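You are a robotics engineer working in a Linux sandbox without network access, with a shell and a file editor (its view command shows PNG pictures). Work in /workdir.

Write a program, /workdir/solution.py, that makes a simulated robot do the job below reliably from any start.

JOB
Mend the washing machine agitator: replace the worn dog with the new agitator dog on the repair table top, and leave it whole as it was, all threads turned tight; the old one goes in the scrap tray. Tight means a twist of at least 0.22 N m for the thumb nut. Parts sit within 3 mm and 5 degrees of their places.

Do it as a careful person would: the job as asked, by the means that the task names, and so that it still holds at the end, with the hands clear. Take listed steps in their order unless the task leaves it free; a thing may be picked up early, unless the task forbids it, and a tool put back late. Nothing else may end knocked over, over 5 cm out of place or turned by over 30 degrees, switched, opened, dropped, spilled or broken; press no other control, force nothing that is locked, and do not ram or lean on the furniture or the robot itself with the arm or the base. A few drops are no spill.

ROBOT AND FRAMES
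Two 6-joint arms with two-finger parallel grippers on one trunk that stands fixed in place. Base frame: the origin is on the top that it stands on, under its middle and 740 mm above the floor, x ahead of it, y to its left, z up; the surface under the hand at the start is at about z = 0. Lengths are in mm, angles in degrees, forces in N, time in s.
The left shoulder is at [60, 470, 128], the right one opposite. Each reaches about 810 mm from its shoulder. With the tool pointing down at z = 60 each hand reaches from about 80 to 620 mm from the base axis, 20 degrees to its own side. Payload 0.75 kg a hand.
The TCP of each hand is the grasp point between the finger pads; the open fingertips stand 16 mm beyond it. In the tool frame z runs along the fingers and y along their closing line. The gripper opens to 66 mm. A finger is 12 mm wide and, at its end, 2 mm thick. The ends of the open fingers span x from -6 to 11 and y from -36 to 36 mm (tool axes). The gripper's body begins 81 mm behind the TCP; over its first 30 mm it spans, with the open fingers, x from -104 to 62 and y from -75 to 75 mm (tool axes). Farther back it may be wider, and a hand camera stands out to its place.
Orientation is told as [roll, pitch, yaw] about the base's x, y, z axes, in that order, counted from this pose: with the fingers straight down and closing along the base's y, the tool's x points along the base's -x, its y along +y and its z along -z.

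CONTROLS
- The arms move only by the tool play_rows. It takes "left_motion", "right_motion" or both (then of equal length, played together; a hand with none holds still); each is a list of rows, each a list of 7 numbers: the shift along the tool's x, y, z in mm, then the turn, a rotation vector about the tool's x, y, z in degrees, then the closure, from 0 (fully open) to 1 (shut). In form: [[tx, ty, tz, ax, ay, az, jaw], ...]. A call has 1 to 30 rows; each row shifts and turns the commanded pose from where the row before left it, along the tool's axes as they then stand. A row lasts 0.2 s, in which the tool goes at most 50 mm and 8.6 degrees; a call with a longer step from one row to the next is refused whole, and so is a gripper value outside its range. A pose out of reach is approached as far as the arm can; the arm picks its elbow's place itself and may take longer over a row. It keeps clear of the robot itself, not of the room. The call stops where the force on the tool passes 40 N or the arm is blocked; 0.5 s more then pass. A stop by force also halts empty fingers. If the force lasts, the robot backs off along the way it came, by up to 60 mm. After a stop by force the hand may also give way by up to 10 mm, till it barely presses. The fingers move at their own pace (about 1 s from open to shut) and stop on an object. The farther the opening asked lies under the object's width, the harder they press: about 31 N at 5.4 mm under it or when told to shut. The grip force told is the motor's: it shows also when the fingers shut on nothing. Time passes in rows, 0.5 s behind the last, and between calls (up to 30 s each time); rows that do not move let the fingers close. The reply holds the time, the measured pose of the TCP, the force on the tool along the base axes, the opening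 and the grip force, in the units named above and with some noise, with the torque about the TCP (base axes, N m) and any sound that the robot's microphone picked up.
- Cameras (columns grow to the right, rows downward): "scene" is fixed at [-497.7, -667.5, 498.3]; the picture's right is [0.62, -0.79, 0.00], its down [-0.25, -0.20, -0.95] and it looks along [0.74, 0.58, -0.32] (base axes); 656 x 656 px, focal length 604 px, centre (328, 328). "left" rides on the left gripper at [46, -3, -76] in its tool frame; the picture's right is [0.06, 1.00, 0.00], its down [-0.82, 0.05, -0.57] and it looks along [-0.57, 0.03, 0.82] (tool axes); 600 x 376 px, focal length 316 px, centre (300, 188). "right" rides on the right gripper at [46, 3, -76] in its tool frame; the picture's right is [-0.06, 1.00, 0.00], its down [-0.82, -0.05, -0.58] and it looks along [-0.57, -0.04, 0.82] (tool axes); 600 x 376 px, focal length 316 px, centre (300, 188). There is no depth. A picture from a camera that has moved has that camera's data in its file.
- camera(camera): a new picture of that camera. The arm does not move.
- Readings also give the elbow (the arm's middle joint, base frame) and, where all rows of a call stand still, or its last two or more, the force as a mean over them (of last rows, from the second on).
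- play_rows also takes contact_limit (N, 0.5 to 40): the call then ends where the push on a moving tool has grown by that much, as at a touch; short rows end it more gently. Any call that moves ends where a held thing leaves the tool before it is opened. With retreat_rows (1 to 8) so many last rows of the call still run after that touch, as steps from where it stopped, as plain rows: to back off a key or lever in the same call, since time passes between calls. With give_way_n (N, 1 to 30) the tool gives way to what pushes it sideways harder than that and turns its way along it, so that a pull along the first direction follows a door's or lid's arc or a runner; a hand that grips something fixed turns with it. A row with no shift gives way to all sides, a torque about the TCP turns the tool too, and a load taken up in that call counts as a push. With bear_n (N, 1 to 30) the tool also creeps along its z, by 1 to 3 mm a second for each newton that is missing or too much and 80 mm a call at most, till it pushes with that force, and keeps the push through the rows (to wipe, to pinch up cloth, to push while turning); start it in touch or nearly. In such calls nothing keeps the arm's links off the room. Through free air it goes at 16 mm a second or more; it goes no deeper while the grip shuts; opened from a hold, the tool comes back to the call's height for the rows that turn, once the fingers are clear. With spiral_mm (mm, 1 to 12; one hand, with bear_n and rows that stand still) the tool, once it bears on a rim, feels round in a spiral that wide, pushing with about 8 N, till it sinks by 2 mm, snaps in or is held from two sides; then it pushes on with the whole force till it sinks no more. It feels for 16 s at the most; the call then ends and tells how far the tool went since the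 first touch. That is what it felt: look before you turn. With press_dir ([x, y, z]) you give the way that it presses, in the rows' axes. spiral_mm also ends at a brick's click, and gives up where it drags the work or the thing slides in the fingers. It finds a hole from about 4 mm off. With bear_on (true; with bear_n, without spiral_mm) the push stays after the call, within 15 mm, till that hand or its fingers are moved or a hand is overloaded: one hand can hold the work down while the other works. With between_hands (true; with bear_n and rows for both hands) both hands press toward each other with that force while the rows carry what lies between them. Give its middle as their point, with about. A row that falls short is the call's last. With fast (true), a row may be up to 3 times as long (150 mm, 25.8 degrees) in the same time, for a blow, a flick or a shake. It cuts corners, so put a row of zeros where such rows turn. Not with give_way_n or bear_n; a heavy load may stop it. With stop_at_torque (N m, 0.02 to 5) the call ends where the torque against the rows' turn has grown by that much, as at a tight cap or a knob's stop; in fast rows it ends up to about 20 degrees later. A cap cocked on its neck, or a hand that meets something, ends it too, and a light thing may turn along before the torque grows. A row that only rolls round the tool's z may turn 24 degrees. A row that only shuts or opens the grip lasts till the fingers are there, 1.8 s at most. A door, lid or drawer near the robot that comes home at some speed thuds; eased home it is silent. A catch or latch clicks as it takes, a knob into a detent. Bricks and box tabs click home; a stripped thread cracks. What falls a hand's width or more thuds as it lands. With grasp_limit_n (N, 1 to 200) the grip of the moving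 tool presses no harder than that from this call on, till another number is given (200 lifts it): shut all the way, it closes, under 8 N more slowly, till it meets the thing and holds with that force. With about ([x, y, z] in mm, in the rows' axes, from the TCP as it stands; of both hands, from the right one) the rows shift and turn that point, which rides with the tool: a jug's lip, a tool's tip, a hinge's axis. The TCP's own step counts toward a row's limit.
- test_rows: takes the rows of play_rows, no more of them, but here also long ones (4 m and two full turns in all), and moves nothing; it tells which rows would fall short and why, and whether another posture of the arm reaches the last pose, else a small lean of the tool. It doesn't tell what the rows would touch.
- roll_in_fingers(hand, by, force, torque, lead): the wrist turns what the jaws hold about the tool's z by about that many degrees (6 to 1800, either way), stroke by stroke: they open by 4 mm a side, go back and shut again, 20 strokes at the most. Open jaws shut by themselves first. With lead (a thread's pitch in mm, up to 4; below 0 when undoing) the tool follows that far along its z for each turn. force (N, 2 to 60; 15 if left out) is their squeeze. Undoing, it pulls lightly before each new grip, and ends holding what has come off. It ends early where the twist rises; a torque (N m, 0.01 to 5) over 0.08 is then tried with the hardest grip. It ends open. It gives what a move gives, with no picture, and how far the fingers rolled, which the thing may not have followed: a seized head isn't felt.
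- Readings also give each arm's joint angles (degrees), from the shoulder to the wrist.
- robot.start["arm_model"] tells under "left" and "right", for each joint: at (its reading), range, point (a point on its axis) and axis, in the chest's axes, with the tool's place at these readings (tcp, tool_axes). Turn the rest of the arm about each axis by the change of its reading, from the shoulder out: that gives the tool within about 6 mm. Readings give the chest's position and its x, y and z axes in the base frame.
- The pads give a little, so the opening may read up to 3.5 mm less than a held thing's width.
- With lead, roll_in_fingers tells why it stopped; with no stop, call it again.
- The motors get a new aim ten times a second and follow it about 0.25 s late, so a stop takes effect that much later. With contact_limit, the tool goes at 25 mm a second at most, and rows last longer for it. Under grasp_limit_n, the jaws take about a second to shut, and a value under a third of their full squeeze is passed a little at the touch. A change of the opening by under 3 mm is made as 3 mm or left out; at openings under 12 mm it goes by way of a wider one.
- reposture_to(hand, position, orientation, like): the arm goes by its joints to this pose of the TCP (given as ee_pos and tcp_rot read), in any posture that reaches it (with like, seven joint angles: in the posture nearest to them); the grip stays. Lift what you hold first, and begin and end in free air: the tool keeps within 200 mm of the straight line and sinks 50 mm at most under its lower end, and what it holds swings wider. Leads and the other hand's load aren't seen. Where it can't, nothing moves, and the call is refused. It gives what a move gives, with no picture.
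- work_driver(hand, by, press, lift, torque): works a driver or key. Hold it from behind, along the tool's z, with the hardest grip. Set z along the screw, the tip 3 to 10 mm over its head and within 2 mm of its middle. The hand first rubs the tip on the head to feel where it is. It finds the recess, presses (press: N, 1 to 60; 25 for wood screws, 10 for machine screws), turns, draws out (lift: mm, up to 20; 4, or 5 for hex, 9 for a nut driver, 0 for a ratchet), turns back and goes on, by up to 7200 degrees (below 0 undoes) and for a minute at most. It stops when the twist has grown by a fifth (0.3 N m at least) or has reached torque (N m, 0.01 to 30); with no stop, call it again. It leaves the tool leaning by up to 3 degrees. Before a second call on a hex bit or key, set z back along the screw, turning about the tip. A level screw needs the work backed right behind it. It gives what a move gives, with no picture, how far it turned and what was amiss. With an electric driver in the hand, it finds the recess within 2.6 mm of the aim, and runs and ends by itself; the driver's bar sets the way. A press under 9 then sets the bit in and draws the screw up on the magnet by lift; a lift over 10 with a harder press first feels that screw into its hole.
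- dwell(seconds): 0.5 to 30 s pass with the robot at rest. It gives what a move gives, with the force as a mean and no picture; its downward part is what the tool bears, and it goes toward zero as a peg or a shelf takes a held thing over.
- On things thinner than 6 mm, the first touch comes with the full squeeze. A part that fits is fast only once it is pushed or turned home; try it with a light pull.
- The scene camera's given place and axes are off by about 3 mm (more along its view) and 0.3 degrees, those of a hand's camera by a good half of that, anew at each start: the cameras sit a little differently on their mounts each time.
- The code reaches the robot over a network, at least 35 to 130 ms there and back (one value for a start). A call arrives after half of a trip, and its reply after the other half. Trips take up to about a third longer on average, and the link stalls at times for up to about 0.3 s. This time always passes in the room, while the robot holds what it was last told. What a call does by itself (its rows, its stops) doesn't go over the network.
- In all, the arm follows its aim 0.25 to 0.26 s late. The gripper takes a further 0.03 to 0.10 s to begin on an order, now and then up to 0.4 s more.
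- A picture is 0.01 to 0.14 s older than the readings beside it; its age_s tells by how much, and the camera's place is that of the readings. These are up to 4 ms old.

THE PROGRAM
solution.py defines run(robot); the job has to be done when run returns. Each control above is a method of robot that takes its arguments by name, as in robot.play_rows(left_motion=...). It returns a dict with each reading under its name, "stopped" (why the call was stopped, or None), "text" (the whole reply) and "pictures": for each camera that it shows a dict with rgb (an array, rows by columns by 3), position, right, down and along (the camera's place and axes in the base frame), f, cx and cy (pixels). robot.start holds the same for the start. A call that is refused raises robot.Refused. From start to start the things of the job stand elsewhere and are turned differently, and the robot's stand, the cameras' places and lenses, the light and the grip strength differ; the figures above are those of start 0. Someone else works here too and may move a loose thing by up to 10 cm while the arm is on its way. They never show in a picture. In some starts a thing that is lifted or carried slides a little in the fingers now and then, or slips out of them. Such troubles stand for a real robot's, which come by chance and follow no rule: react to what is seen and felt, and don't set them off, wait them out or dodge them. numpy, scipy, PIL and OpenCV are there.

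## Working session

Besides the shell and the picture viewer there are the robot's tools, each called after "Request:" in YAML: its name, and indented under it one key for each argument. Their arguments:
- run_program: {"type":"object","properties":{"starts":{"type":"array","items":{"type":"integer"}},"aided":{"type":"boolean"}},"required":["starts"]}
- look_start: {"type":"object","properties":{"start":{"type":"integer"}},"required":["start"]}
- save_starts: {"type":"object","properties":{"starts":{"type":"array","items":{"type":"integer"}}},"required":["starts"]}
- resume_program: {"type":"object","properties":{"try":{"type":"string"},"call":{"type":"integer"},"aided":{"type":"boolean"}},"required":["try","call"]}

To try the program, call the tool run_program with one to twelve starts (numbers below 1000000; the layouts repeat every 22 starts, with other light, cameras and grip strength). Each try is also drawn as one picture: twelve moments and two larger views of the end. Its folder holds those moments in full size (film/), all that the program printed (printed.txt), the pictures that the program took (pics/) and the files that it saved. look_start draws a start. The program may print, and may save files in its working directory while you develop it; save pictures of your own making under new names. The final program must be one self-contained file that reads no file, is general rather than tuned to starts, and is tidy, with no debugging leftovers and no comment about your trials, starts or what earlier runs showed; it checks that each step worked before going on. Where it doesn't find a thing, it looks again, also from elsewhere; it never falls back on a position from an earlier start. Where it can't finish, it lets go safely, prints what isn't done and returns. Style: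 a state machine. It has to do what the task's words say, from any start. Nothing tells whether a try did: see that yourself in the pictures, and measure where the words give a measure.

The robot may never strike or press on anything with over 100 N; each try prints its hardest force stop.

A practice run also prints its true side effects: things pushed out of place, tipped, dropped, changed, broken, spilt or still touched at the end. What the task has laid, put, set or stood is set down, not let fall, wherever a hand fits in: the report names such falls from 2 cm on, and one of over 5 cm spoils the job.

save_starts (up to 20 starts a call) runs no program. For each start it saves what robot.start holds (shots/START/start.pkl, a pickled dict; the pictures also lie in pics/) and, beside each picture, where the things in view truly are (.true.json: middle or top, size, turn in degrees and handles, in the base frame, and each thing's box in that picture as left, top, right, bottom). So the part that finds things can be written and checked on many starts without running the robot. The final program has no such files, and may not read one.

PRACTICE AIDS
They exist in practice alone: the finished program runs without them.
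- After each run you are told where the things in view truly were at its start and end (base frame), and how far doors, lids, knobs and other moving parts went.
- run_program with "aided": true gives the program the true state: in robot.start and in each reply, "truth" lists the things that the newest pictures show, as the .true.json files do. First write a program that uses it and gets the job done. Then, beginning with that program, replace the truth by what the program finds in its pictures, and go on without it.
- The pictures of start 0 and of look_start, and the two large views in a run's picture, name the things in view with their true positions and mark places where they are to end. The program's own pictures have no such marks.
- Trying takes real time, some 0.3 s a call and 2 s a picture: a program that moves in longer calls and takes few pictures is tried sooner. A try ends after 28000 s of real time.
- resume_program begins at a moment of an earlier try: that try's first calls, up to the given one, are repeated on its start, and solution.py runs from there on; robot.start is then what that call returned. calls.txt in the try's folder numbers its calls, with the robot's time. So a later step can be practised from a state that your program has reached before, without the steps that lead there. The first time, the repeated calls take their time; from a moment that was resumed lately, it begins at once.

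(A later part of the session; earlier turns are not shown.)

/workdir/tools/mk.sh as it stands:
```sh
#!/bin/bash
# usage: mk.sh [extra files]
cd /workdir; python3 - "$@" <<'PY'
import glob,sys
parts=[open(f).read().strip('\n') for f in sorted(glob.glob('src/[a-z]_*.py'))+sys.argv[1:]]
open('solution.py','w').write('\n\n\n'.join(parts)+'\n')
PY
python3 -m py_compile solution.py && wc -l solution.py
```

```bash
cd /workdir && for r in 508 514 527 523; do echo "== $r"; grep -n "!! While" runs/067_start$r/out.txt | cut -d: -f1 | while read n; do sed -n "$((n-4)),$((n+16))p" runs/067_start$r/out.txt | cut -c1-165 | grep -v "fly\|settle\|grip\|STATE" | head -11; echo; done; done; grep -h "draw_cup\|trace\|workplace" runs/067_*/out.txt | cut -c1-110
```

```text
== 508
[429 t623 r1336]  approach sleeve 
[432 t628 r1343]   sight  sleeve (416.4,-202.9,-1.6|0.1,0.0) 14.0 180.0 -> False (416.4,-202.9,-1.6|0.1,0.0) T(351,-175,0|-91,0) #81 e0.22 c-0.33 all[0.22]
[432 t628 r1343] !! While trying to put on the sleeve: the sleeve is not where it was.
[432 t628 r1343] recover 
[435 t631 r1346]  locate sleeve
[437 t633 r1353]   sight  sleeve (416.4,-202.9,0.0|0.1,0.0) 43.0 -> False (416.4,-202.9,-1.6|0.1,0.0) T(351,-175,0|-91,0) #82 e0.49 c0.49 all[0.25, 0.49, 0.5, 0.49, 
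[439 t641 r1365]   sight  sleeve (358.5,-186.0,0.0|0.1,0.0) 43.0 -> True (349.0,-179.6,-0.3|0.1,0.0) T(351,-175,0|-91,0) #83 e0.79 c0.82 all[0.79]
[439 t641 r1365] put_on sleeve
[441 t647 r1373]  sight  agitator (177.1,-258.3,-0.3|-180.0,0.0) 14.0 180.0 -> True (177.1,-258.3,-0.2|179.9,0.0) T(180,-256,0|-90,0) #84 e0.77 c0.55 all[0.77]
[441 t647 r1373]  approach sleeve 

== 514
[341 t538 r1135]   sight  new dog (146.5,10.3,-0.9|68.9,0.0) 14.0 180.0 -> False (146.5,10.3,-0.9|68.9,0.0) T(136,-81,0|73,0) #68 e0.00 c-1.00 all[0.0, 0.0, 0.0, 0.0
[341 t538 r1135] !! While trying to set in the new dog: the new dog is not where it was.
[341 t538 r1135] recover 
[344 t542 r1140]  locate new dog
[347 t554 r1165]   sight  new dog (146.3,9.7,0.0|68.9,0.0) 18.0 -> False (146.5,10.3,-0.9|68.9,0.0) T(136,-81,0|73,0) #69 e0.15 c-1.00 all[0.03, 0.04, 0.05, 0.1, 0.0
[350 t572 r1185]   sight  new dog (140.0,-88.0,0.0|68.9,0.0) 18.0 -> True (145.9,-81.7,-0.7|70.6,0.0) T(136,-81,0|73,0) #70 e0.91 c0.50 all[0.91, 0.44, 0.7, 0.37]
[350 t572 r1185] put_on new dog

== 527
[257 t412 r838]  set_down right (265.0,-450.0,0.0|-0.0,0.0)
[260 t418 r854]   behold retainer change [-0.24 -0.12  0.05  0.01  0.21  0.  ] hold [-0.62  0.21 24.14] (265.8,-450.6,36.8|0.5,0.3) T(269,-443,37|-82,0) #52 e0.87 c0
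[261 t419 r857]   >> stopped in row 4 (right hand): the held thing left the tool; the commanded pose is now the measured one
[261 t419 r857] !! While trying to take off the retainer: the retainer has left the fingers.
[261 t419 r857] recover 
[265 t424 r866]  locate retainer
[267 t427 r872]   sight  retainer (264.9,-450.5,0.0|-0.3,0.0) 34.5 -> True (266.9,-444.5,-1.7|-0.3,0.0) T(271,-437,0|-78,0) #53 e0.88 c0.80 all[0.88]
[267 t427 r872] take_off retainer
[267 t427 r873] take_off sleeve
[267 t427 r873]  approach sleeve 
[270 t432 r884]   sight  agitator (200.8,-160.5,0.4|0.0,0.0) 14.0 180.0 -> True (200.8,-160.9,1.1|0.0,0.0) T(197,-154,0|-86,0) #54 e0.66 c0.52 all[0.66]

[496 t695 r1421]   pull 25.0 -> True F -4.1 (269.7,-443.6,30.2|59.8,0.5)
[499 t698 r1428]   behold retainer change [ 0.3   0.22  0.19  0.15  0.08 -0.  ] hold [ 0.92  0.22 24.7 ] (267.7,-444.8,35.0|-0.1,0.5) T(271,-437,35|-77,0) #91 e0.85 
[499 t698 r1428]  insert right retainer 2.7
[500 t700 r1432]    >> stopped in row 5 (right hand): the held thing left the tool; the commanded pose is now the measured one
[500 t700 r1432] !! While trying to put on the retainer: the retainer has left the fingers.
[500 t700 r1432] recover 
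[503 t703 r1437]  locate retainer
[505 t705 r1440]   sight  retainer (255.0,-344.5,0.0|-0.6,0.0) 34.5 -> False (255.0,-344.5,0.0|-0.6,0.0) T(275,-390,0|-68,0) #92 e0.36 c0.70 all[0.36]
[507 t711 r1448]   sight  retainer (266.2,-405.0,0.0|-0.6,0.0) 34.5 -> True (272.2,-398.1,-1.4|-0.6,0.0) T(275,-390,0|-68,0) #93 e0.91 c0.85 all[0.91]
[507 t711 r1448] put_on retainer
[509 t718 r1457]  sight  agitator (200.0,-160.4,1.0|-177.8,0.0) 14.0 180.0 -> True (200.1,-160.4,1.0|-177.8,0.0) T(197,-154,0|-86,0) #94 e0.71 c0.54 all[0.71]

== 523
[73 t168 r322]    >> heard: pop
[73 t168 r322]   draw_cup left -> pop F -4.1 (86.9,200.2,238.7|29.1,29.5)
[76 t170 r329]   pull 25.0 -> True F -3.4 (87.0,200.7,244.9|29.2,29.3)
[78 t174 r335]   >> stopped in row 7 (left hand): the held thing left the tool; the commanded pose is now the measured one
[78 t174 r335] !! While trying to take off the cup: the cup has left the fingers.
[78 t174 r335] recover 
[81 t176 r340]  search_agitator cup
[83 t182 r349]   sight  agitator (83.9,195.2,0.4|0.0,0.0) 20.0 -> True (83.8,199.1,0.6|0.0,0.0) T(83,204,0|-92,0) #26 e0.86 c0.50 all[0.86]
[83 t182 r349]   gauge  cup -> 1.0 seat 161.0 T(83,204,163|-95,0) #26 e0.94 c0.91 all[0.94]
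[83 t182 r349] take_off cup
[83 t182 r349]  approach cup 

[49 t125 r224]  trace leaflet -> (512.7,-298.7,0.5|-90.7,0.0) T(507,-301,0|-91,0)
[55 t150 r309]  workplace  -> right (258.1,-148.2,0.0|-0.0,0.0) worn dogNone sleeve(290.0,-400.0,0.0|-60.0,0.0
[70 t181 r358]   draw_cup right -> pop F -3.1 (201.8,-102.0,233.8|89.6,0.3)
[724 t1075 r2105]   draw_cup right -> None F -3.0 (389.4,-598.3,74.8|-29.8,1.4)
[49 t111 r204]  trace leaflet -> (388.8,-545.9,-0.7|-81.1,0.0) T(395,-541,0|-80,0)
[54 t131 r274]  workplace  -> right (173.4,-257.5,0.0|-0.0,0.0) worn dogNone sleeve(415.0,-200.0,0.0|-0.0,0.0)
[71 t161 r327]   draw_cup right -> pop F -4.0 (84.5,-260.3,240.4|150.4,15.3)
[710 t993 r2132]   draw_cup right -> None F -2.4 (441.5,-46.7,79.4|-29.9,0.6)
[49 t129 r229]  trace leaflet -> (449.9,-522.1,-0.2|-90.5,0.0) T(441,-528,0|-92,0)
[55 t155 r308]  workplace  -> right (189.2,-209.8,0.0|-0.0,0.0) worn dogNone sleeve(515.0,-200.0,0.0|-0.0,0.0)
[72 t188 r364]   draw_cup right -> pop F -4.9 (129.6,-234.2,236.8|60.6,2.5)
[806 t1339 r2530]   draw_cup right -> None F -3.1 (337.7,-99.2,74.8|60.1,3.0)
[836 t1373 r2581]   draw_cup right -> None F -2.2 (344.6,-113.7,73.8|60.5,2.4)
[50 t127 r216]  trace leaflet -> (409.6,-356.4,-0.4|-89.9,0.0) T(409,-355,0|-90,0)
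[56 t152 r287]  workplace  -> left (236.5,72.4,0.0|-0.0,0.0) worn dogNone sleeve(290.0,450.0,0.0|60.0,0.0) ret
[72 t188 r339]   draw_cup left -> pop F -3.6 (249.9,19.9,236.5|-90.1,14.2)
[733 t1072 r2119]   draw_cup left -> None F -4.0 (361.8,598.1,70.8|30.2,1.0)
[49 t120 r206]  trace leaflet -> (443.8,8.0,1.7|-87.1,0.0) T(434,7,0|-87,0)
[55 t141 r276]  workplace  -> left (190.1,229.3,0.0|-0.0,0.0) worn dogNone sleeve(265.0,600.0,0.0|120.0,0.0) r
[67 t168 r315]   draw_cup left -> pop F -3.4 (175.8,187.8,236.9|-60.0,0.5)
[677 t1017 r2008]   draw_cup left -> None F -0.2 (415.1,599.3,74.3|0.2,3.0)
[50 t127 r219]  trace leaflet -> (501.8,-30.7,3.2|-89.3,0.0) T(498,-25,0|-88,0)
[55 t146 r282]  workplace  -> left (209.6,226.0,0.0|-0.0,0.0) worn dogNone sleeve(415.0,350.0,0.0|60.0,0.0) re
[71 t182 r332]   draw_cup left -> pop F -3.3 (209.5,226.1,234.5|-60.1,0.2)
[716 t1066 r2094]   draw_cup left -> None F -3.2 (315.0,49.7,74.9|-59.6,1.0)
[49 t117 r210]  trace leaflet -> (407.2,-420.2,-0.1|-88.4,0.0) T(412,-406,0|-85,0)
[55 t143 r273]  workplace  -> right (177.2,-268.7,0.0|-0.0,0.0) worn dogNone sleeve(215.0,-600.0,0.0|-120.0,0.
[76 t171 r333]   draw_cup right -> snap F -6.4 (136.7,-226.9,234.4|121.1,28.2)
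[666 t939 r1936]   draw_cup left -> None F -3.0 (418.8,72.2,73.4|-61.8,29.8)
[708 t986 r2011]   draw_cup right -> None F -0.4 (405.3,-100.8,75.2|60.6,2.9)
[50 t121 r213]  trace leaflet -> (365.9,-217.8,-0.1|-104.3,0.0) T(362,-219,0|-104,0)
[56 t143 r281]  workplace  -> left (191.7,221.4,0.0|-0.0,0.0) worn dogNone sleeve(415.0,325.0,0.0|60.0,0.0) re
[74 t183 r340]   draw_cup left -> pop F -4.2 (95.9,217.8,238.5|-150.3,15.0)
[713 t1049 r2074]   draw_cup left -> None F -1.7 (361.6,175.4,74.6|59.8,3.7)
[49 t116 r207]  trace leaflet -> (415.1,-117.7,-0.4|-74.1,0.0) T(416,-114,0|-75,0)
[55 t135 r270]  workplace  -> left (188.6,245.0,0.0|-0.0,0.0) worn dogNone sleeve(390.0,375.0,0.0|60.0,0.0) re
[73 t168 r322]   draw_cup left -> pop F -4.1 (86.9,200.2,238.7|29.1,29.5)
[94 t197 r376]   draw_cup left -> None F -5.3 (87.0,200.9,236.0|29.7,30.1)
[706 t1002 r2108]   draw_cup left -> None F -3.5 (389.3,548.1,78.3|-120.2,0.2)
[48 t113 r202]  trace leaflet -> (488.1,-335.7,-1.8|-103.4,0.0) T(482,-334,0|-102,0)
[54 t130 r285]  workplace  -> right (236.2,-155.0,0.0|-0.0,0.0) worn dogNone sleeve(240.0,-600.0,0.0|-120.0,0.
[70 t165 r339]   draw_cup right -> pop F -4.2 (202.7,-47.4,235.9|150.6,14.9)
[694 t1012 r2142]   draw_cup right -> None F -3.3 (415.0,-22.3,79.7|30.3,0.3)
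[48 t126 r216]  trace leaflet -> (447.5,11.3,0.3|-79.2,0.0) T(446,10,0|-80,0)
[54 t147 r278]  workplace  -> left (191.8,238.6,0.0|-0.0,0.0) worn dogNone sleeve(415.0,350.0,0.0|60.0,0.0) re
[69 t183 r333]   draw_cup left -> pop F -3.6 (151.7,212.5,236.3|-149.9,14.6)
[660 t1011 r2112]   draw_cup left -> None F -1.4 (517.1,427.2,76.7|150.3,2.5)
[49 t108 r185]  trace leaflet -> (433.8,-362.2,0.8|-89.6,0.0) T(435,-354,0|-88,0)
[55 t128 r246]  workplace  -> right (204.4,-156.4,0.0|-0.0,0.0) worn dogNone sleeve(240.0,-600.0,0.0|-120.0,0.
[72 t156 r289]   draw_cup right -> pop F -5.2 (40.0,-243.8,235.8|150.1,29.9)
[700 t980 r2023]   draw_cup right -> None F -2.2 (340.2,-25.8,76.3|-29.7,0.9)
```

```bash
cd /workdir && sed -n '/STATE CUP_OFF/,/set_down/p' runs/067_start519/out.txt | cut -c1-140 | grep "heard\|grip\|draw\|pull\|behold"; rm -rf tmp/src_067 && cp -r src tmp/src_067 && tools/mk.sh tools/hooks.py
```

```text
[56 t150 r282]   grip 54.0 -> 54.1 (225.6,-424.2,144.7|20.4,0.3)
[67 t163 r304]    >> heard: pop
[67 t163 r304]   grip 0.0 -> 28.4 (137.8,-224.9,232.6|120.1,30.0)
[68 t164 r307]    >> heard: snap
[68 t164 r307]   grip 54.0 -> 53.5 (137.7,-224.6,232.6|120.3,30.1)
[69 t166 r310]   grip 0.0 -> 28.7 (137.7,-224.6,232.6|120.3,30.1)
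[76 t171 r333]   draw_cup right -> snap F -6.4 (136.7,-226.9,234.4|121.1,28.2)
[79 t173 r343]    >> heard: pop
[79 t173 r343]   pull 25.0 -> True F -5.0 (136.7,-229.8,240.5|121.0,27.4)
[82 t176 r351]   behold cup change [-2.27 -1.94  3.85  1.08 -2.06 -0.02] hold [29.86 -1.94 68.23] (134.9,-217.5,218.9|-0.1,2.2) T(129,-220,2
2047 solution.py
```

Request:
run_program:
  starts: [507,509,511,513,515,517,518,521,522,524,532,541]
  aided: true

```text
start 507: the program ran to its end; ended at 1071 s after 732 calls; force stops 0; side effects: none; picture: runs/068_start507/film.png
truly, at the start (base frame, mm): agitator base middle [142.0, 231.0, 105.0], turned -90.0 degrees; thrust ring middle [142.0, 231.0, 57.0], turned -90.0 degrees; auger sleeve middle [142.0, 231.0, 108.0], turned -90.0 degrees; retainer plate middle [142.0, 231.0, 166.0], turned -90.0 degrees; softener cup middle [142.0, 231.0, 198.0], turned -90.0 degrees; scrap top [253.0, 484.0, 4.0], turned -64.0 degrees; scrap tray middle [253.0, 484.0, 11.0], turned -64.0 degrees; leaflet middle [411.0, -129.0, 133.0], turned -75.0 degrees
truly, at the end (base frame, mm): agitator base middle [142.0, 230.0, 105.0], turned -92.0 degrees; thrust ring middle [142.0, 230.0, 57.0], turned -92.0 degrees; auger sleeve middle [141.0, 230.0, 108.0], turned -92.0 degrees; retainer plate middle [142.0, 230.0, 166.0], turned -93.0 degrees; softener cup middle [142.0, 230.0, 198.0], turned -88.0 degrees; worn dog middle [249.0, 481.0, 15.0], turned 176.0 degrees; scrap top [253.0, 484.0, 4.0], turned -64.0 degrees; scrap tray middle [253.0, 484.0, 11.0], turned -64.0 degrees
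The agitator is mended.

start 509: the program ran to its end; ended at 1039 s after 739 calls; force stops 0; side effects: none; picture: runs/068_start509/film.png
truly, at the start (base frame, mm): agitator base middle [103.0, 222.0, 105.0], turned -113.0 degrees; thrust ring middle [103.0, 222.0, 57.0], turned -113.0 degrees; agitator dog middle [271.0, -76.0, 11.0], turned -169.0 degrees; auger sleeve middle [103.0, 222.0, 108.0], turned -113.0 degrees; retainer plate middle [103.0, 222.0, 166.0], turned -113.0 degrees; softener cup middle [103.0, 222.0, 198.0], turned -113.0 degrees; scrap top [260.0, 537.0, 4.0], turned -111.0 degrees; leaflet middle [420.0, -197.0, 133.0], turned -97.0 degrees; scrap tray middle [260.0, 537.0, 11.0], turned -111.0 degrees
truly, at the end (base frame, mm): agitator base middle [104.0, 223.0, 105.0], turned -115.0 degrees; thrust ring middle [104.0, 223.0, 57.0], turned -115.0 degrees; auger sleeve middle [104.0, 224.0, 108.0], turned -114.0 degrees; retainer plate middle [104.0, 223.0, 166.0], turned -113.0 degrees; softener cup middle [104.0, 223.0, 198.0], turned -109.0 degrees; worn dog middle [257.0, 537.0, 15.0], turned -170.0 degrees; scrap top [260.0, 537.0, 4.0], turned -111.0 degrees; scrap tray middle [260.0, 537.0, 11.0], turned -111.0 degrees; leaflet middle [420.0, -197.0, 133.0], turned -97.0 degrees
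The agitator is mended.

start 511: the program ran to its end; ended at 1061 s after 705 calls; force stops 0; side effects: none; picture: runs/068_start511/film.png
truly, at the start (base frame, mm): agitator base middle [107.0, -213.0, 105.0], turned -57.0 degrees; thrust ring middle [107.0, -213.0, 57.0], turned -57.0 degrees; agitator dog middle [270.0, -486.0, 11.0], turned -122.0 degrees; auger sleeve middle [107.0, -213.0, 108.0], turned -57.0 degrees; retainer plate middle [107.0, -213.0, 166.0], turned -57.0 degrees; softener cup middle [107.0, -213.0, 198.0], turned -57.0 degrees; scrap top [204.0, 95.0, 4.0], turned -87.0 degrees; washer parts box middle [530.0, 320.0, 40.0], turned -78.0 degrees; leaflet middle [440.0, -599.0, 133.0], turned -90.0 degrees
truly, at the end (base frame, mm): agitator base middle [105.0, -212.0, 105.0], turned -57.0 degrees; thrust ring middle [104.0, -212.0, 57.0], turned -57.0 degrees; auger sleeve middle [105.0, -212.0, 108.0], turned -57.0 degrees; retainer plate middle [105.0, -212.0, 166.0], turned -56.0 degrees; softener cup middle [105.0, -212.0, 198.0], turned -56.0 degrees; worn dog middle [205.0, 65.0, 15.0], turned -148.0 degrees; scrap top [204.0, 95.0, 4.0], turned -87.0 degrees; leaflet middle [440.0, -599.0, 133.0], turned -90.0 degrees; washer parts box middle [530.0, 320.0, 40.0], turned -78.0 degrees
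The agitator is mended.

start 513: the program ran to its end; ended at 1010 s after 687 calls; force stops 0; side effects: none; picture: runs/068_start513/film.png
truly, at the start (base frame, mm): agitator base middle [203.0, 244.0, 105.0], turned -55.0 degrees; thrust ring middle [203.0, 244.0, 57.0], turned -55.0 degrees; agitator dog middle [212.0, -98.0, 11.0], turned 154.0 degrees; auger sleeve middle [203.0, 244.0, 108.0], turned -55.0 degrees; retainer plate middle [203.0, 244.0, 166.0], turned -55.0 degrees; softener cup middle [203.0, 244.0, 198.0], turned -55.0 degrees; scrap top [270.0, 486.0, 4.0], turned -80.0 degrees; scrap tray middle [270.0, 486.0, 11.0], turned -80.0 degrees; leaflet middle [429.0, -154.0, 133.0], turned -98.0 degrees
truly, at the end (base frame, mm): agitator base middle [203.0, 244.0, 105.0], turned -56.0 degrees; thrust ring middle [203.0, 244.0, 57.0], turned -56.0 degrees; auger sleeve middle [203.0, 243.0, 108.0], turned -54.0 degrees; retainer plate middle [202.0, 244.0, 166.0], turned -56.0 degrees; softener cup middle [203.0, 244.0, 198.0], turned -54.0 degrees; worn dog middle [267.0, 486.0, 15.0], turned -170.0 degrees; scrap top [270.0, 486.0, 4.0], turned -80.0 degrees; scrap tray middle [270.0, 486.0, 11.0], turned -80.0 degrees
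While trying to take off the sleeve: the sleeve has left the fingers.
The agitator is mended.

start 515: the program ran to its end; ended at 1108 s after 767 calls; force stops 0; side effects: none; picture: runs/068_start515/film.png
truly, at the start (base frame, mm): agitator base middle [197.0, -115.0, 105.0], turned -95.0 degrees; thrust ring middle [197.0, -115.0, 57.0], turned -95.0 degrees; agitator dog middle [200.0, -362.0, 11.0], turned -146.0 degrees; auger sleeve middle [197.0, -115.0, 108.0], turned -95.0 degrees; retainer plate middle [197.0, -115.0, 166.0], turned -95.0 degrees; softener cup middle [197.0, -115.0, 198.0], turned -95.0 degrees; scrap top [212.0, 225.0, 4.0], turned -107.0 degrees; leaflet middle [443.0, -407.0, 133.0], turned -87.0 degrees; washer parts box middle [530.0, 420.0, 40.0], turned -78.0 degrees; scrap tray middle [212.0, 225.0, 11.0], turned -107.0 degrees
truly, at the end (base frame, mm): agitator base middle [199.0, -116.0, 105.0], turned -94.0 degrees; thrust ring middle [199.0, -116.0, 57.0], turned -94.0 degrees; auger sleeve middle [199.0, -115.0, 108.0], turned -95.0 degrees; retainer plate middle [199.0, -116.0, 166.0], turned -95.0 degrees; softener cup middle [199.0, -116.0, 198.0], turned -95.0 degrees; worn dog middle [210.0, 226.0, 15.0], turned 41.0 degrees; scrap top [212.0, 225.0, 4.0], turned -107.0 degrees; leaflet middle [443.0, -407.0, 133.0], turned -87.0 degrees; scrap tray middle [212.0, 225.0, 11.0], turned -107.0 degrees
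The agitator is mended.

start 517: the program ran to its end; ended at 1070 s after 716 calls; force stops 0; side effects: none; picture: runs/068_start517/film.png
truly, at the start (base frame, mm): agitator base middle [77.0, 231.0, 105.0], turned -143.0 degrees; thrust ring middle [77.0, 231.0, 57.0], turned -143.0 degrees; agitator dog middle [217.0, -67.0, 11.0], turned 102.0 degrees; auger sleeve middle [77.0, 231.0, 108.0], turned -143.0 degrees; retainer plate middle [77.0, 231.0, 166.0], turned -143.0 degrees; softener cup middle [77.0, 231.0, 198.0], turned -143.0 degrees; scrap top [239.0, 477.0, 4.0], turned -87.0 degrees; scrap tray middle [239.0, 477.0, 11.0], turned -87.0 degrees; leaflet middle [472.0, -136.0, 133.0], turned -73.0 degrees
truly, at the end (base frame, mm): agitator base middle [77.0, 231.0, 105.0], turned -142.0 degrees; thrust ring middle [77.0, 231.0, 58.0], turned -142.0 degrees; auger sleeve middle [78.0, 231.0, 108.0], turned -142.0 degrees; retainer plate middle [77.0, 232.0, 166.0], turned -143.0 degrees; softener cup middle [77.0, 231.0, 198.0], turned -139.0 degrees; worn dog middle [237.0, 476.0, 15.0], turned -146.0 degrees; scrap top [239.0, 477.0, 4.0], turned -87.0 degrees; scrap tray middle [239.0, 477.0, 11.0], turned -87.0 degrees
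The agitator is mended.

start 518: the program ran to its end; ended at 508 s after 176 calls; force stops 0; side effects: none; picture: runs/068_start518/film.png
truly, at the start (base frame, mm): agitator base middle [195.0, 7.0, 105.0], turned -106.0 degrees; thrust ring middle [195.0, 7.0, 57.0], turned -106.0 degrees; agitator dog middle [235.0, -280.0, 11.0], turned 149.0 degrees; auger sleeve middle [195.0, 7.0, 108.0], turned -106.0 degrees; retainer plate middle [195.0, 7.0, 166.0], turned -106.0 degrees; softener cup middle [195.0, 7.0, 198.0], turned -106.0 degrees; scrap top [313.0, 289.0, 4.0], turned -83.0 degrees; scrap tray middle [313.0, 289.0, 11.0], turned -83.0 degrees; leaflet middle [448.0, -371.0, 133.0], turned -91.0 degrees
truly, at the end (base frame, mm): agitator base middle [195.0, 8.0, 105.0], turned -106.0 degrees; thrust ring middle [195.0, 8.0, 57.0], turned -106.0 degrees; agitator dog middle [235.0, -280.0, 11.0], turned 149.0 degrees; auger sleeve middle [195.0, 8.0, 108.0], turned -106.0 degrees; retainer plate middle [195.0, 8.0, 166.0], turned -106.0 degrees; thumb nut middle [195.0, 8.0, 185.0], turned -106.0 degrees; softener cup middle [272.0, 421.0, 37.0], turned 180.0 degrees; scrap top [313.0, 289.0, 4.0], turned -83.0 degrees; leaflet middle [448.0, -371.0, 133.0], turned -91.0 degrees; scrap tray middle [313.0, 289.0, 11.0], turned -83.0 degrees; washer parts box middle [530.0, 520.0, 40.0], turned -78.0 degrees
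While trying to take off the cup: the cup has left the fingers.
While trying to take off the cup: the cup is not where it was.
While trying to take off the cup: the cup is not where it was.
While trying to take off the cup: the cup is not where it was.
While trying to take off the cup: the cup is not where it was.
While trying to take off the cup: the cup is not where it was.
Not done: take off the cup; slide the agitator to where a hand can work on it; unscrew the nut; take off the retainer; take off the sleeve; put the worn dog in the scrap tray; set in the new dog; put on the sleeve; put on the retainer; screw the nut tight; press on the cup; slide the agitator back.

start 521: the program ran to its end; ended at 1158 s after 767 calls; force stops 0; side effects: none; picture: runs/068_start521/film.png
truly, at the start (base frame, mm): agitator base middle [216.0, -103.0, 105.0], turned -117.0 degrees; thrust ring middle [216.0, -103.0, 57.0], turned -117.0 degrees; agitator dog middle [240.0, -401.0, 11.0], turned 45.0 degrees; auger sleeve middle [216.0, -103.0, 108.0], turned -117.0 degrees; retainer plate middle [216.0, -103.0, 166.0], turned -117.0 degrees; softener cup middle [216.0, -103.0, 198.0], turned -117.0 degrees; scrap top [166.0, 227.0, 4.0], turned -113.0 degrees; leaflet middle [390.0, -487.0, 133.0], turned -95.0 degrees; washer parts box middle [530.0, 420.0, 40.0], turned -78.0 degrees; scrap tray middle [166.0, 227.0, 11.0], turned -113.0 degrees
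truly, at the end (base frame, mm): agitator base middle [216.0, -103.0, 105.0], turned -122.0 degrees; thrust ring middle [216.0, -103.0, 58.0], turned -122.0 degrees; agitator dog middle [192.0, -88.0, 123.0], turned 148.0 degrees; auger sleeve middle [216.0, -102.0, 108.0], turned -122.0 degrees; retainer plate middle [216.0, -102.0, 166.0], turned -122.0 degrees; softener cup middle [216.0, -103.0, 198.0], turned -117.0 degrees; worn dog middle [167.0, 226.0, 15.0], turned 7.0 degrees; scrap top [166.0, 227.0, 4.0], turned -113.0 degrees; leaflet middle [390.0, -487.0, 133.0], turned -95.0 degrees; washer parts box middle [530.0, 420.0, 40.0], turned -78.0 degrees; scrap tray middle [166.0, 227.0, 11.0], turned -113.0 degrees
While trying to put the worn dog in the scrap tray: the worn dog is not where it was.
The agitator is mended.

start 522: the program ran to its end; ended at 1054 s after 753 calls; force stops 0; side effects: none; picture: runs/068_start522/film.png
truly, at the start (base frame, mm): agitator base middle [150.0, 235.0, 105.0], turned -68.0 degrees; thrust ring middle [150.0, 235.0, 57.0], turned -68.0 degrees; agitator dog middle [176.0, -31.0, 11.0], turned 168.0 degrees; auger sleeve middle [150.0, 235.0, 108.0], turned -68.0 degrees; retainer plate middle [150.0, 235.0, 166.0], turned -68.0 degrees; softener cup middle [150.0, 235.0, 198.0], turned -68.0 degrees; scrap top [288.0, 500.0, 4.0], turned -128.0 degrees; leaflet middle [392.0, -224.0, 133.0], turned -75.0 degrees; scrap tray middle [288.0, 500.0, 11.0], turned -128.0 degrees
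truly, at the end (base frame, mm): agitator base middle [149.0, 234.0, 105.0], turned -69.0 degrees; thrust ring middle [150.0, 234.0, 57.0], turned -69.0 degrees; auger sleeve middle [149.0, 234.0, 108.0], turned -70.0 degrees; retainer plate middle [149.0, 234.0, 166.0], turned -69.0 degrees; softener cup middle [149.0, 234.0, 198.0], turned -67.0 degrees; worn dog middle [284.0, 497.0, 15.0], turned 173.0 degrees; scrap top [288.0, 500.0, 4.0], turned -128.0 degrees; scrap tray middle [288.0, 500.0, 11.0], turned -128.0 degrees; leaflet middle [392.0, -224.0, 133.0], turned -75.0 degrees
The agitator is mended.

start 524: the program ran to its end; ended at 1309 s after 911 calls; force stops 0; side effects: none; picture: runs/068_start524/film.png
truly, at the start (base frame, mm): agitator base middle [211.0, -142.0, 105.0], turned -57.0 degrees; thrust ring middle [211.0, -142.0, 57.0], turned -57.0 degrees; agitator dog middle [19.0, -205.0, 11.0], turned 105.0 degrees; auger sleeve middle [211.0, -142.0, 108.0], turned -57.0 degrees; retainer plate middle [211.0, -142.0, 166.0], turned -57.0 degrees; softener cup middle [211.0, -142.0, 198.0], turned -57.0 degrees; washer parts box middle [530.0, 420.0, 40.0], turned -78.0 degrees; leaflet middle [525.0, -411.0, 133.0], turned -87.0 degrees
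truly, at the end (base frame, mm): agitator base middle [211.0, -144.0, 105.0], turned -56.0 degrees; thrust ring middle [211.0, -143.0, 57.0], turned -57.0 degrees; auger sleeve middle [212.0, -145.0, 108.0], turned -65.0 degrees; retainer plate middle [211.0, -144.0, 166.0], turned -64.0 degrees; softener cup middle [211.0, -144.0, 198.0], turned -65.0 degrees; worn dog middle [298.0, 143.0, 15.0], turned 126.0 degrees; scrap top [299.0, 141.0, 4.0], turned -84.0 degrees; leaflet middle [525.0, -411.0, 133.0], turned -87.0 degrees; washer parts box middle [530.0, 420.0, 40.0], turned -78.0 degrees
While trying to slide the agitator to where a hand can work on it: the nut was missed by the fingers.
While trying to slide the agitator to where a hand can work on it: the nut was missed by the fingers.
While trying to slide the agitator to where a hand can work on it: the nut was missed by the fingers.
While trying to put on the sleeve: the sleeve lies askew in the fingers.
The agitator is mended.

start 532: the program ran to its end; ended at 1124 s after 767 calls; force stops 0; side effects: none; picture: runs/068_start532/film.png
truly, at the start (base frame, mm): agitator base middle [131.0, -230.0, 105.0], turned -128.0 degrees; thrust ring middle [131.0, -230.0, 57.0], turned -128.0 degrees; agitator dog middle [276.0, -449.0, 11.0], turned 84.0 degrees; auger sleeve middle [131.0, -230.0, 108.0], turned -128.0 degrees; retainer plate middle [131.0, -230.0, 166.0], turned -128.0 degrees; softener cup middle [131.0, -230.0, 198.0], turned -128.0 degrees; scrap top [146.0, 127.0, 4.0], turned -123.0 degrees; leaflet middle [441.0, -528.0, 133.0], turned -92.0 degrees; washer parts box middle [530.0, 320.0, 40.0], turned -78.0 degrees
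truly, at the end (base frame, mm): agitator base middle [131.0, -230.0, 105.0], turned -128.0 degrees; thrust ring middle [131.0, -230.0, 58.0], turned -129.0 degrees; dog carrier middle [131.0, -229.0, 113.0], turned -129.0 degrees; agitator dog middle [114.0, -251.0, 123.0], turned -128.0 degrees; auger sleeve middle [132.0, -230.0, 108.0], turned -129.0 degrees; retainer plate middle [132.0, -230.0, 166.0], turned -128.0 degrees; thumb nut middle [131.0, -230.0, 185.0], turned 15.0 degrees; softener cup middle [131.0, -230.0, 198.0], turned -129.0 degrees; worn dog middle [146.0, 127.0, 15.0], turned 27.0 degrees; scrap top [146.0, 127.0, 4.0], turned -123.0 degrees; leaflet middle [441.0, -528.0, 133.0], turned -92.0 degrees
While trying to put the worn dog in the scrap tray: the worn dog is not where it was.
The agitator is mended.

start 541: the program ran to its end; ended at 997 s after 711 calls; force stops 0; side effects: none; picture: runs/068_start541/film.png
truly, at the start (base frame, mm): agitator base middle [131.0, -220.0, 105.0], turned -118.0 degrees; thrust ring middle [131.0, -220.0, 57.0], turned -118.0 degrees; agitator dog middle [240.0, -414.0, 11.0], turned -165.0 degrees; auger sleeve middle [131.0, -220.0, 108.0], turned -118.0 degrees; retainer plate middle [131.0, -220.0, 166.0], turned -118.0 degrees; softener cup middle [131.0, -220.0, 198.0], turned -118.0 degrees; scrap top [251.0, 28.0, 4.0], turned -64.0 degrees; leaflet middle [412.0, -406.0, 133.0], turned -85.0 degrees; washer parts box middle [530.0, 320.0, 40.0], turned -78.0 degrees
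truly, at the end (base frame, mm): agitator base middle [130.0, -221.0, 105.0], turned -119.0 degrees; thrust ring middle [131.0, -221.0, 57.0], turned -119.0 degrees; agitator dog middle [105.0, -207.0, 123.0], turned 151.0 degrees; auger sleeve middle [130.0, -222.0, 108.0], turned -120.0 degrees; retainer plate middle [130.0, -221.0, 166.0], turned -124.0 degrees; softener cup middle [130.0, -221.0, 198.0], turned -119.0 degrees; worn dog middle [251.0, 30.0, 15.0], turned 146.0 degrees; scrap top [251.0, 28.0, 4.0], turned -64.0 degrees; leaflet middle [412.0, -406.0, 133.0], turned -85.0 degrees; washer parts box middle [530.0, 320.0, 40.0], turned -78.0 degrees
While trying to take off the retainer: the retainer has left the fingers.
The agitator is mended.
```

```bash
cd /workdir; n=$(grep -n "!!" runs/068_start518/out.txt | sed -n 1p | cut -d: -f1); sed -n "$((n-6)),$((n+60))p" runs/068_start518/out.txt | cut -c1-205 | grep -v "fly\|settle\|grip" | head -34; ls runs/068_start518/fits | tail -32 | tr '\n' ' '
```

```text
[68 t183 r342]    >> heard: pop
[68 t183 r342]   draw_cup left -> pop F -5.5 (200.5,11.0,235.6|-150.5,15.0)
[71 t185 r352]   pull 25.0 -> True F -6.5 (200.5,11.8,243.2|-150.7,14.9)
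[74 t189 r361]   behold cup change [ 0.16  0.96  2.92 -0.85 -0.2   0.01] hold [16.91  0.96 72.87] (199.9,6.1,214.9|0.1,0.4) T(196,5,214|-106,1) #25 e0.86 c0.52 all[0.86]
[74 t189 r361]  set_down left (365.0,600.0,0.0|180.0,0.0)
[75 t191 r366]    >> stopped in row 6 (left hand): the held thing left the tool; the commanded pose is now the measured one
[75 t191 r366] !! While trying to take off the cup: the cup has left the fingers.
[75 t191 r366] recover 
[78 t195 r372]  search_agitator cup
[80 t197 r377]   sight  agitator (199.0,8.9,0.1|0.0,0.0) 20.0 -> False (199.0,8.9,0.1|0.0,0.0) T(195,8,0|-106,0) #26 e0.34 c-0.10 all[0.34]
[83 t207 r391]   sight  agitator (199.0,8.9,0.1|0.0,0.0) 20.0 -> False (199.0,8.9,0.1|0.0,0.0) T(195,8,0|-106,0) #27 e0.34 c-0.11 all[0.34]
[86 t216 r404]   sight  agitator (199.0,8.9,0.1|0.0,0.0) 20.0 -> True (198.6,8.0,-0.1|0.0,0.0) T(195,8,0|-106,0) #28 e0.54 c0.07 all[0.54]
[86 t216 r404]   gauge  cup -> None seat 161.0 T(275,421,-20|178,145) #28 e0.33 c-0.87 all[0.33]
[86 t216 r413]   hunt cup -> False (185.1,70.4,0.0|0.5,0.0) T(275,421,-20|178,145) #28 e0.43 c-1.00 all[0.35, 0.42, 0.43]
[86 t216 r413]  locate cup
[88 t232 r434]   sight  cup (185.1,70.4,0.0|0.5,0.0) 33.0 -> False (185.1,70.4,0.0|0.5,0.0) T(275,421,-20|178,145) #29 e0.48 c-0.57 all[0.57, 0.42, 0.28, 0.34, 0.25, 0.32, 0.48, 0.35, 0.37]
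[94 t247 r462]   sight  cup (276.0,420.0,0.0|0.5,0.0) 33.0 -> False (185.1,70.4,0.0|0.5,0.0) T(275,421,-20|178,145) #32 e0.42 c0.90 all[0.4, 0.39, 0.33, 0.39, 0.42, 0.35, 0.3, 0.35, 0.42]
[97 t258 r481]   sight  cup (276.0,420.0,0.0|0.5,0.0) 33.0 -> False (185.1,70.4,0.0|0.5,0.0) T(275,421,-20|178,145) #33 e0.41 c0.90 all[0.29, 0.34, 0.28, 0.23, 0.33, 0.41, 0.28, 0.32, 0.34]
[99 t264 r492]   sight  cup (244.5,409.5,0.0|0.5,0.0) 33.0 -> False (185.1,70.4,0.0|0.5,0.0) T(275,421,-20|178,145) #34 e0.39 c0.80 all[0.4, 0.35, 0.39, 0.45, 0.38, 0.36, 0.28, 0.36, 0.39]
[102 t276 r512]   sight  cup (244.5,409.5,0.0|0.5,0.0) 33.0 -> False (185.1,70.4,0.0|0.5,0.0) T(275,421,-20|178,145) #35 e0.45 c0.61 all[0.26, 0.29, 0.29, 0.33, 0.42, 0.45, 0.35, 0.35, 0.31]
[104 t286 r527]   sight  cup (276.0,388.5,0.0|0.5,0.0) 33.0 -> False (185.1,70.4,0.0|0.5,0.0) T(275,421,-20|178,145) #36 e0.49 c0.70 all[0.19, 0.49, 0.23, 0.26, 0.25, 0.26, 0.32, 0.39, 0.38]
[106 t295 r546]   sight  cup (276.0,388.5,0.0|0.5,0.0) 33.0 -> False (185.1,70.4,0.0|0.5,0.0) T(275,421,-20|178,145) #37 e0.53 c1.00 all[0.3, 0.51, 0.53, 0.47, 0.4, 0.42, 0.41, 0.45, 0.47]
[108 t304 r559]   sight  cup (276.0,451.5,0.0|0.5,0.0) 33.0 -> False (185.1,70.4,0.0|0.5,0.0) T(275,421,-20|178,145) #38 e0.50 c0.72 all[0.26, 0.35, 0.42, 0.24, 0.32, 0.32, 0.36, 0.42, 0.5]
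[110 t312 r574]   sight  cup (276.0,451.5,0.0|0.5,0.0) 33.0 -> True (269.6,411.6,0.1|0.5,0.0) T(275,421,-20|178,145) #39 e0.44 c0.86 all[0.41, 0.31, 0.27, 0.34, 0.35, 0.35, 0.37, 0.44, 0.35]
[110 t312 r574] STATE CUP_OFF cpu 71 mem 466
[110 t312 r574] take_off cup
[110 t312 r577]  approach cup 
[113 t326 r596]   sight  cup (269.6,411.6,0.1|0.5,0.0) 14.0 180.0 -> False (269.6,411.6,0.1|0.5,0.0) T(275,421,-20|178,145) #40 e0.28 c0.80 all[0.28]
[113 t326 r596] !! While trying to take off the cup: the cup is not where it was.
[113 t326 r596] recover 
[117 t330 r602]  locate cup
[119 t332 r608]   sight  cup (269.6,411.6,0.0|0.5,0.0) 33.0 -> False (269.6,411.6,0.1|0.5,0.0) T(275,421,-20|178,145) #41 e0.43 c0.96 all[0.26, 0.34, 0.33, 0.24, 0.34, 0.35, 0.3, 0.33, 0.43]
[121 t341 r620]   sight  cup (276.0,420.0,0.0|0.5,0.0) 33.0 -> False (269.6,411.6,0.1|0.5,0.0) T(275,421,-20|178,145) #42 e0.40 c0.96 all[0.31, 0.29, 0.26, 0.25, 0.38, 0.36, 0.4, 0.35, 0.37]
[124 t354 r639]   sight  cup (244.5,420.0,0.0|0.5,0.0) 33.0 -> False (269.6,411.6,0.1|0.5,0.0) T(275,421,-20|178,145) #43 e0.41 c0.77 all[0.26, 0.28, 0.35, 0.37, 0.41, 0.41, 0.38, 0.35, 0.39]
026_agitator.jpg 027_agitator.jpg 028_agitator.jpg 028_gaugecup.jpg 028_huntcup.jpg 029_cup.jpg 032_cup.jpg 033_cup.jpg 034_cup.jpg 035_cup.jpg 036_cup.jpg 037_cup.jpg 038_cup.jpg 039_cup.jpg 040_cup.jpg 041_cup.jpg 042_cup.jpg 043_cup.jpg 044_cup.jpg 045_cup.jpg 046_cup.jpg 047_cup.jpg 048_cup.jpg 049_cup.jpg 050_cup.jpg 051_cup.jpg 052_cup.jpg 053_cup.jpg 054_cup.jpg 055_cup.jpg 056_cup.jpg 057_cup.jpg 
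```

```bash
cd /workdir && r=524; grep -n "!! While" runs/068_start$r/out.txt | cut -d: -f1 | sed -n '1p;3p;4p' | while read n; do sed -n "$((n-12)),$((n+12))p" runs/068_start$r/out.txt | cut -c1-185 | grep -v "STATE" ; echo; done
```

```text
[90 t199 r408] slide_out 
[90 t199 r408]  slide nut (230.3,-201.6,0.0|-0.0,0.0)
[90 t199 r408]   approach nut 
[91 t200 r410]    grip 48.0 -> 47.6 (442.1,-97.6,109.3|60.2,0.9)
[93 t205 r418]    fly right (212.4,-137.5,242.9|-15.0,10.0) -> miss [-1.01 -0.52  0.74] q [64.  3. 85.  2. 92. 75.]
[94 t205 r420]    sight  agitator (210.9,-137.1,0.7|-0.0,0.0) 14.0 180.0 -> True (210.0,-137.2,-0.8|-0.0,0.0) T(210,-142,0|-57,0) #28 e0.87 c0.70 all[0.87]
[95 t207 r422]    settle (211.5,-137.6,224.0|-15.0,10.0) 1.5 3.0 -> [-0.18 -0.36  0.6  -0.13  0.04 -0.41]
[100 t211 r430]    lower (211.5,-137.6,196.0|-15.0,10.0) 7.0  -> -0.3 at (212.2,-137.8,195.8|-15.0,9.7) F 3.6
[101 t211 r431]    sight  agitator (210.0,-137.2,-0.8|-0.0,0.0) 14.0 4.0 -> True (209.9,-136.4,-0.9|-0.0,0.0) T(210,-142,0|-57,0) #29 e0.84 c0.70 all[0.84, 0.84]
[102 t213 r434]    settle (211.4,-136.8,196.0|-15.0,10.0) 0.7 -> [ 0.22 -0.22 -0.82  0.2  -0.16 -0.17]
[103 t214 r441]    grip 0.0 -> 37.4 (211.8,-137.6,195.0|-15.2,9.8)
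[103 t214 r441] !! While trying to slide the agitator to where a hand can work on it: the nut was missed by the fingers.
[103 t214 r441] recover 
[104 t215 r446]  grip 66.0 -> 66.1 (260.7,470.1,360.3|0.2,0.3)
[105 t216 r449]  grip 49.4 -> 49.6 (211.3,-136.7,195.1|-15.2,10.0)
[107 t220 r454]  grip 66.0 -> 65.5 (211.5,-136.5,244.2|-15.2,10.1)
[107 t220 r454]  search_agitator nut
[108 t224 r461]   fly right (197.1,-225.2,360.4|80.0,15.0) -> miss [ 0.11  0.14 -0.57] q [ 61. -19.  86.  -1.  97. -23.]
[109 t224 r463]   sight  agitator (209.9,-136.4,-0.9|-0.0,0.0) 20.0 -> True (211.0,-135.9,-0.5|-0.0,0.0) T(211,-141,0|-57,0) #30 e0.79 c0.47 all[0.79]
[109 t224 r463]   gauge  nut -> -1.75 seat 176.0 T(211,-141,176|-57,0) #30 e0.75 c1.00 all[0.75]
[109 t224 r463] slide_out 
[109 t224 r463]  slide nut (230.3,-201.6,0.0|-0.0,0.0)
[109 t224 r463]   approach nut 

[126 t246 r503] slide_out 
[126 t246 r503]  slide nut (230.3,-201.6,0.0|-0.0,0.0)
[126 t246 r503]   approach nut 
[127 t248 r505]    grip 48.0 -> 47.8 (197.0,-224.4,360.5|80.0,14.7)
[128 t252 r511]    fly right (213.1,-134.8,242.9|-15.0,10.0) -> miss [-0.13  0.65  0.75] q [64.  3. 84.  3. 92. 74.]
[129 t252 r512]    sight  agitator (211.6,-134.4,-0.5|-0.0,0.0) 14.0 180.0 -> True (210.8,-134.2,-0.7|-0.0,0.0) T(211,-139,0|-57,0) #34 e0.88 c0.74 all[0.88]
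[130 t254 r514]    settle (212.3,-134.6,224.2|-15.0,10.0) 1.5 3.0 -> [-0.58 -0.25  0.66 -0.18 -0.25  0.1 ]
[135 t258 r521]    lower (212.3,-134.6,196.2|-15.0,10.0) 7.0  -> 0.2 at (212.0,-133.9,196.3|-15.0,10.2) F 2.3
[136 t258 r522]    sight  agitator (210.8,-134.2,-0.7|-0.0,0.0) 14.0 4.0 -> True (210.6,-133.4,-0.3|-0.0,0.0) T(211,-139,0|-57,0) #35 e0.86 c0.72 all[0.86, 0.86]
[136 t258 r522]    settle (212.1,-133.8,196.6|-15.0,10.0) 0.7 -> [-0.17 -0.11 -0.23  0.29  0.14 -0.01]
[137 t260 r529]    grip 0.0 -> 37.4 (211.6,-135.2,194.8|-15.0,10.2)
[137 t260 r529] !! While trying to slide the agitator to where a hand can work on it: the nut was missed by the fingers.
[137 t260 r529] recover 
[138 t261 r536]  grip 66.0 -> 66.1 (260.6,470.1,360.4|0.2,0.3)
[139 t262 r539]  grip 49.4 -> 49.9 (211.8,-134.5,196.0|-15.0,10.2)
[141 t266 r544]  grip 66.0 -> 65.8 (211.3,-134.0,245.4|-15.0,10.5)
[141 t266 r544]  search_agitator nut
[142 t270 r550]   fly right (197.8,-222.1,361.0|80.0,15.0) -> miss [-0.4  -0.02 -0.94] q [ 61. -18.  85.  -1.  97. -23.]
[143 t270 r552]   sight  agitator (210.6,-133.4,-0.3|-0.0,0.0) 20.0 -> True (211.9,-133.0,-0.5|-0.0,0.0) T(211,-138,0|-57,0) #36 e0.78 c0.47 all[0.78]
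[143 t270 r552]   gauge  nut -> -1.5 seat 176.0 T(211,-138,176|-57,0) #36 e0.80 c1.00 all[0.8]
[143 t270 r552] slide_out 
[143 t270 r552]  slide nut (230.3,-201.6,0.0|-0.0,0.0)
[143 t270 r552]   approach nut 

[529 t811 r1692]   sight  sleeve (289.4,-450.5,1.7|-60.0,0.0) 14.0 180.0 -> True (289.4,-450.5,1.9|-60.0,0.0) T(296,-452,0|-117,0) #96 e0.85 c0.66 all[0.85]
[531 t814 r1696]   settle (289.4,-450.5,128.9|-0.0,0.0) 1.5 3.0 -> [-1.04 -0.67 -0.42 -0.06 -0.29  0.47]
[535 t817 r1701]   lower (289.4,-450.5,100.9|-0.0,0.0) 7.0  -> 1.8 at (287.2,-450.6,102.8|0.0,0.2) F 8.9
[536 t817 r1703]   sight  sleeve (289.4,-450.5,1.9|-60.0,0.0) 14.0 4.0 -> True (290.3,-450.6,1.3|-60.0,0.0) T(296,-452,0|-117,0) #97 e0.84 c0.62 all[0.84, 0.84]
[541 t824 r1716]   settle (290.3,-450.6,100.3|-0.0,0.0) 0.7 -> [ 0.15 -0.47  2.47  0.4  -1.1  -0.12]
[542 t826 r1718]   grip 0.0 -> 47.3 (292.5,-451.9,102.9|-0.3,1.7)
[542 t826 r1718]  lift right
[546 t830 r1725]   pull 25.0 -> True F -4.6 (289.0,-451.3,111.6|-0.3,1.0)
[549 t832 r1731]   behold sleeve change [0. 0. 0. 0. 0. 0.] hold [  5.12   0.   101.54] (286.5,-450.1,34.3|-59.8,1.4) T(299,-451,31|-118,1) #98 e0.36 c0.66 all[0.36]
[549 t832 r1731]  insert right sleeve 2.7
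[551 t839 r1742]   fly right (228.8,-198.2,323.5|52.6,0.0) -> miss [ 2.73  1.46 -2.28] q [ 61.  -4.  78.  -7. 104.   4.]
[552 t839 r1743]   behold sleeve change [0. 0. 0. 0. 0. 0.] hold [  5.12   0.   101.54] (228.0,-200.9,219.7|-7.3,0.2) T(236,-197,218|-65,1) #99 e0.40 c0.65 all[0.4]
[552 t839 r1743] !! While trying to put on the sleeve: the sleeve lies askew in the fingers.
[552 t839 r1743] recover 
[553 t840 r1745]  grip 44.2 -> 44.1 (259.9,470.6,360.4|0.2,0.4)
[554 t841 r1747]  grip 66.0 -> 66.1 (259.9,470.8,360.4|0.2,0.5)
[555 t843 r1750]  set_down right (290.0,-450.0,0.0|-60.0,0.0)
[557 t849 r1761]   fly right (295.1,-450.0,136.5|0.0,0.0) -> miss [-3.21 -0.95 -0.85] q [  8. -21. 130.  -7.  68.   3.]
[558 t849 r1762]   behold sleeve change [0. 0. 0. 0. 0. 0.] hold [  5.12   0.   101.54] (286.9,-450.6,34.1|-59.7,0.2) T(301,-452,31|-117,1) #100 e0.38 c0.65 all[0.38]
[567 t857 r1777]   lower (295.1,-450.0,86.5|0.0,0.0) 3.0 -> 16.7 at (295.0,-448.9,103.2|0.4,0.8) F 12.4
[567 t857 r1777]   release right
[569 t859 r1780]    grip 66.0 -> 66.1 (294.7,-448.7,104.0|0.6,0.9)
[571 t861 r1783]   sight  sleeve (291.1,-448.2,1.6|-59.6,0.0) 14.0 180.0 -> True (296.3,-447.0,1.8|-59.6,0.0) T(303,-448,0|-115,0) #101 e0.88 c0.63 all[0.88]
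[572 t862 r1784]  grip 66.0 -> 66.1 (291.6,-448.7,136.9|0.7,0.7)
[572 t862 r1784]  locate sleeve
```

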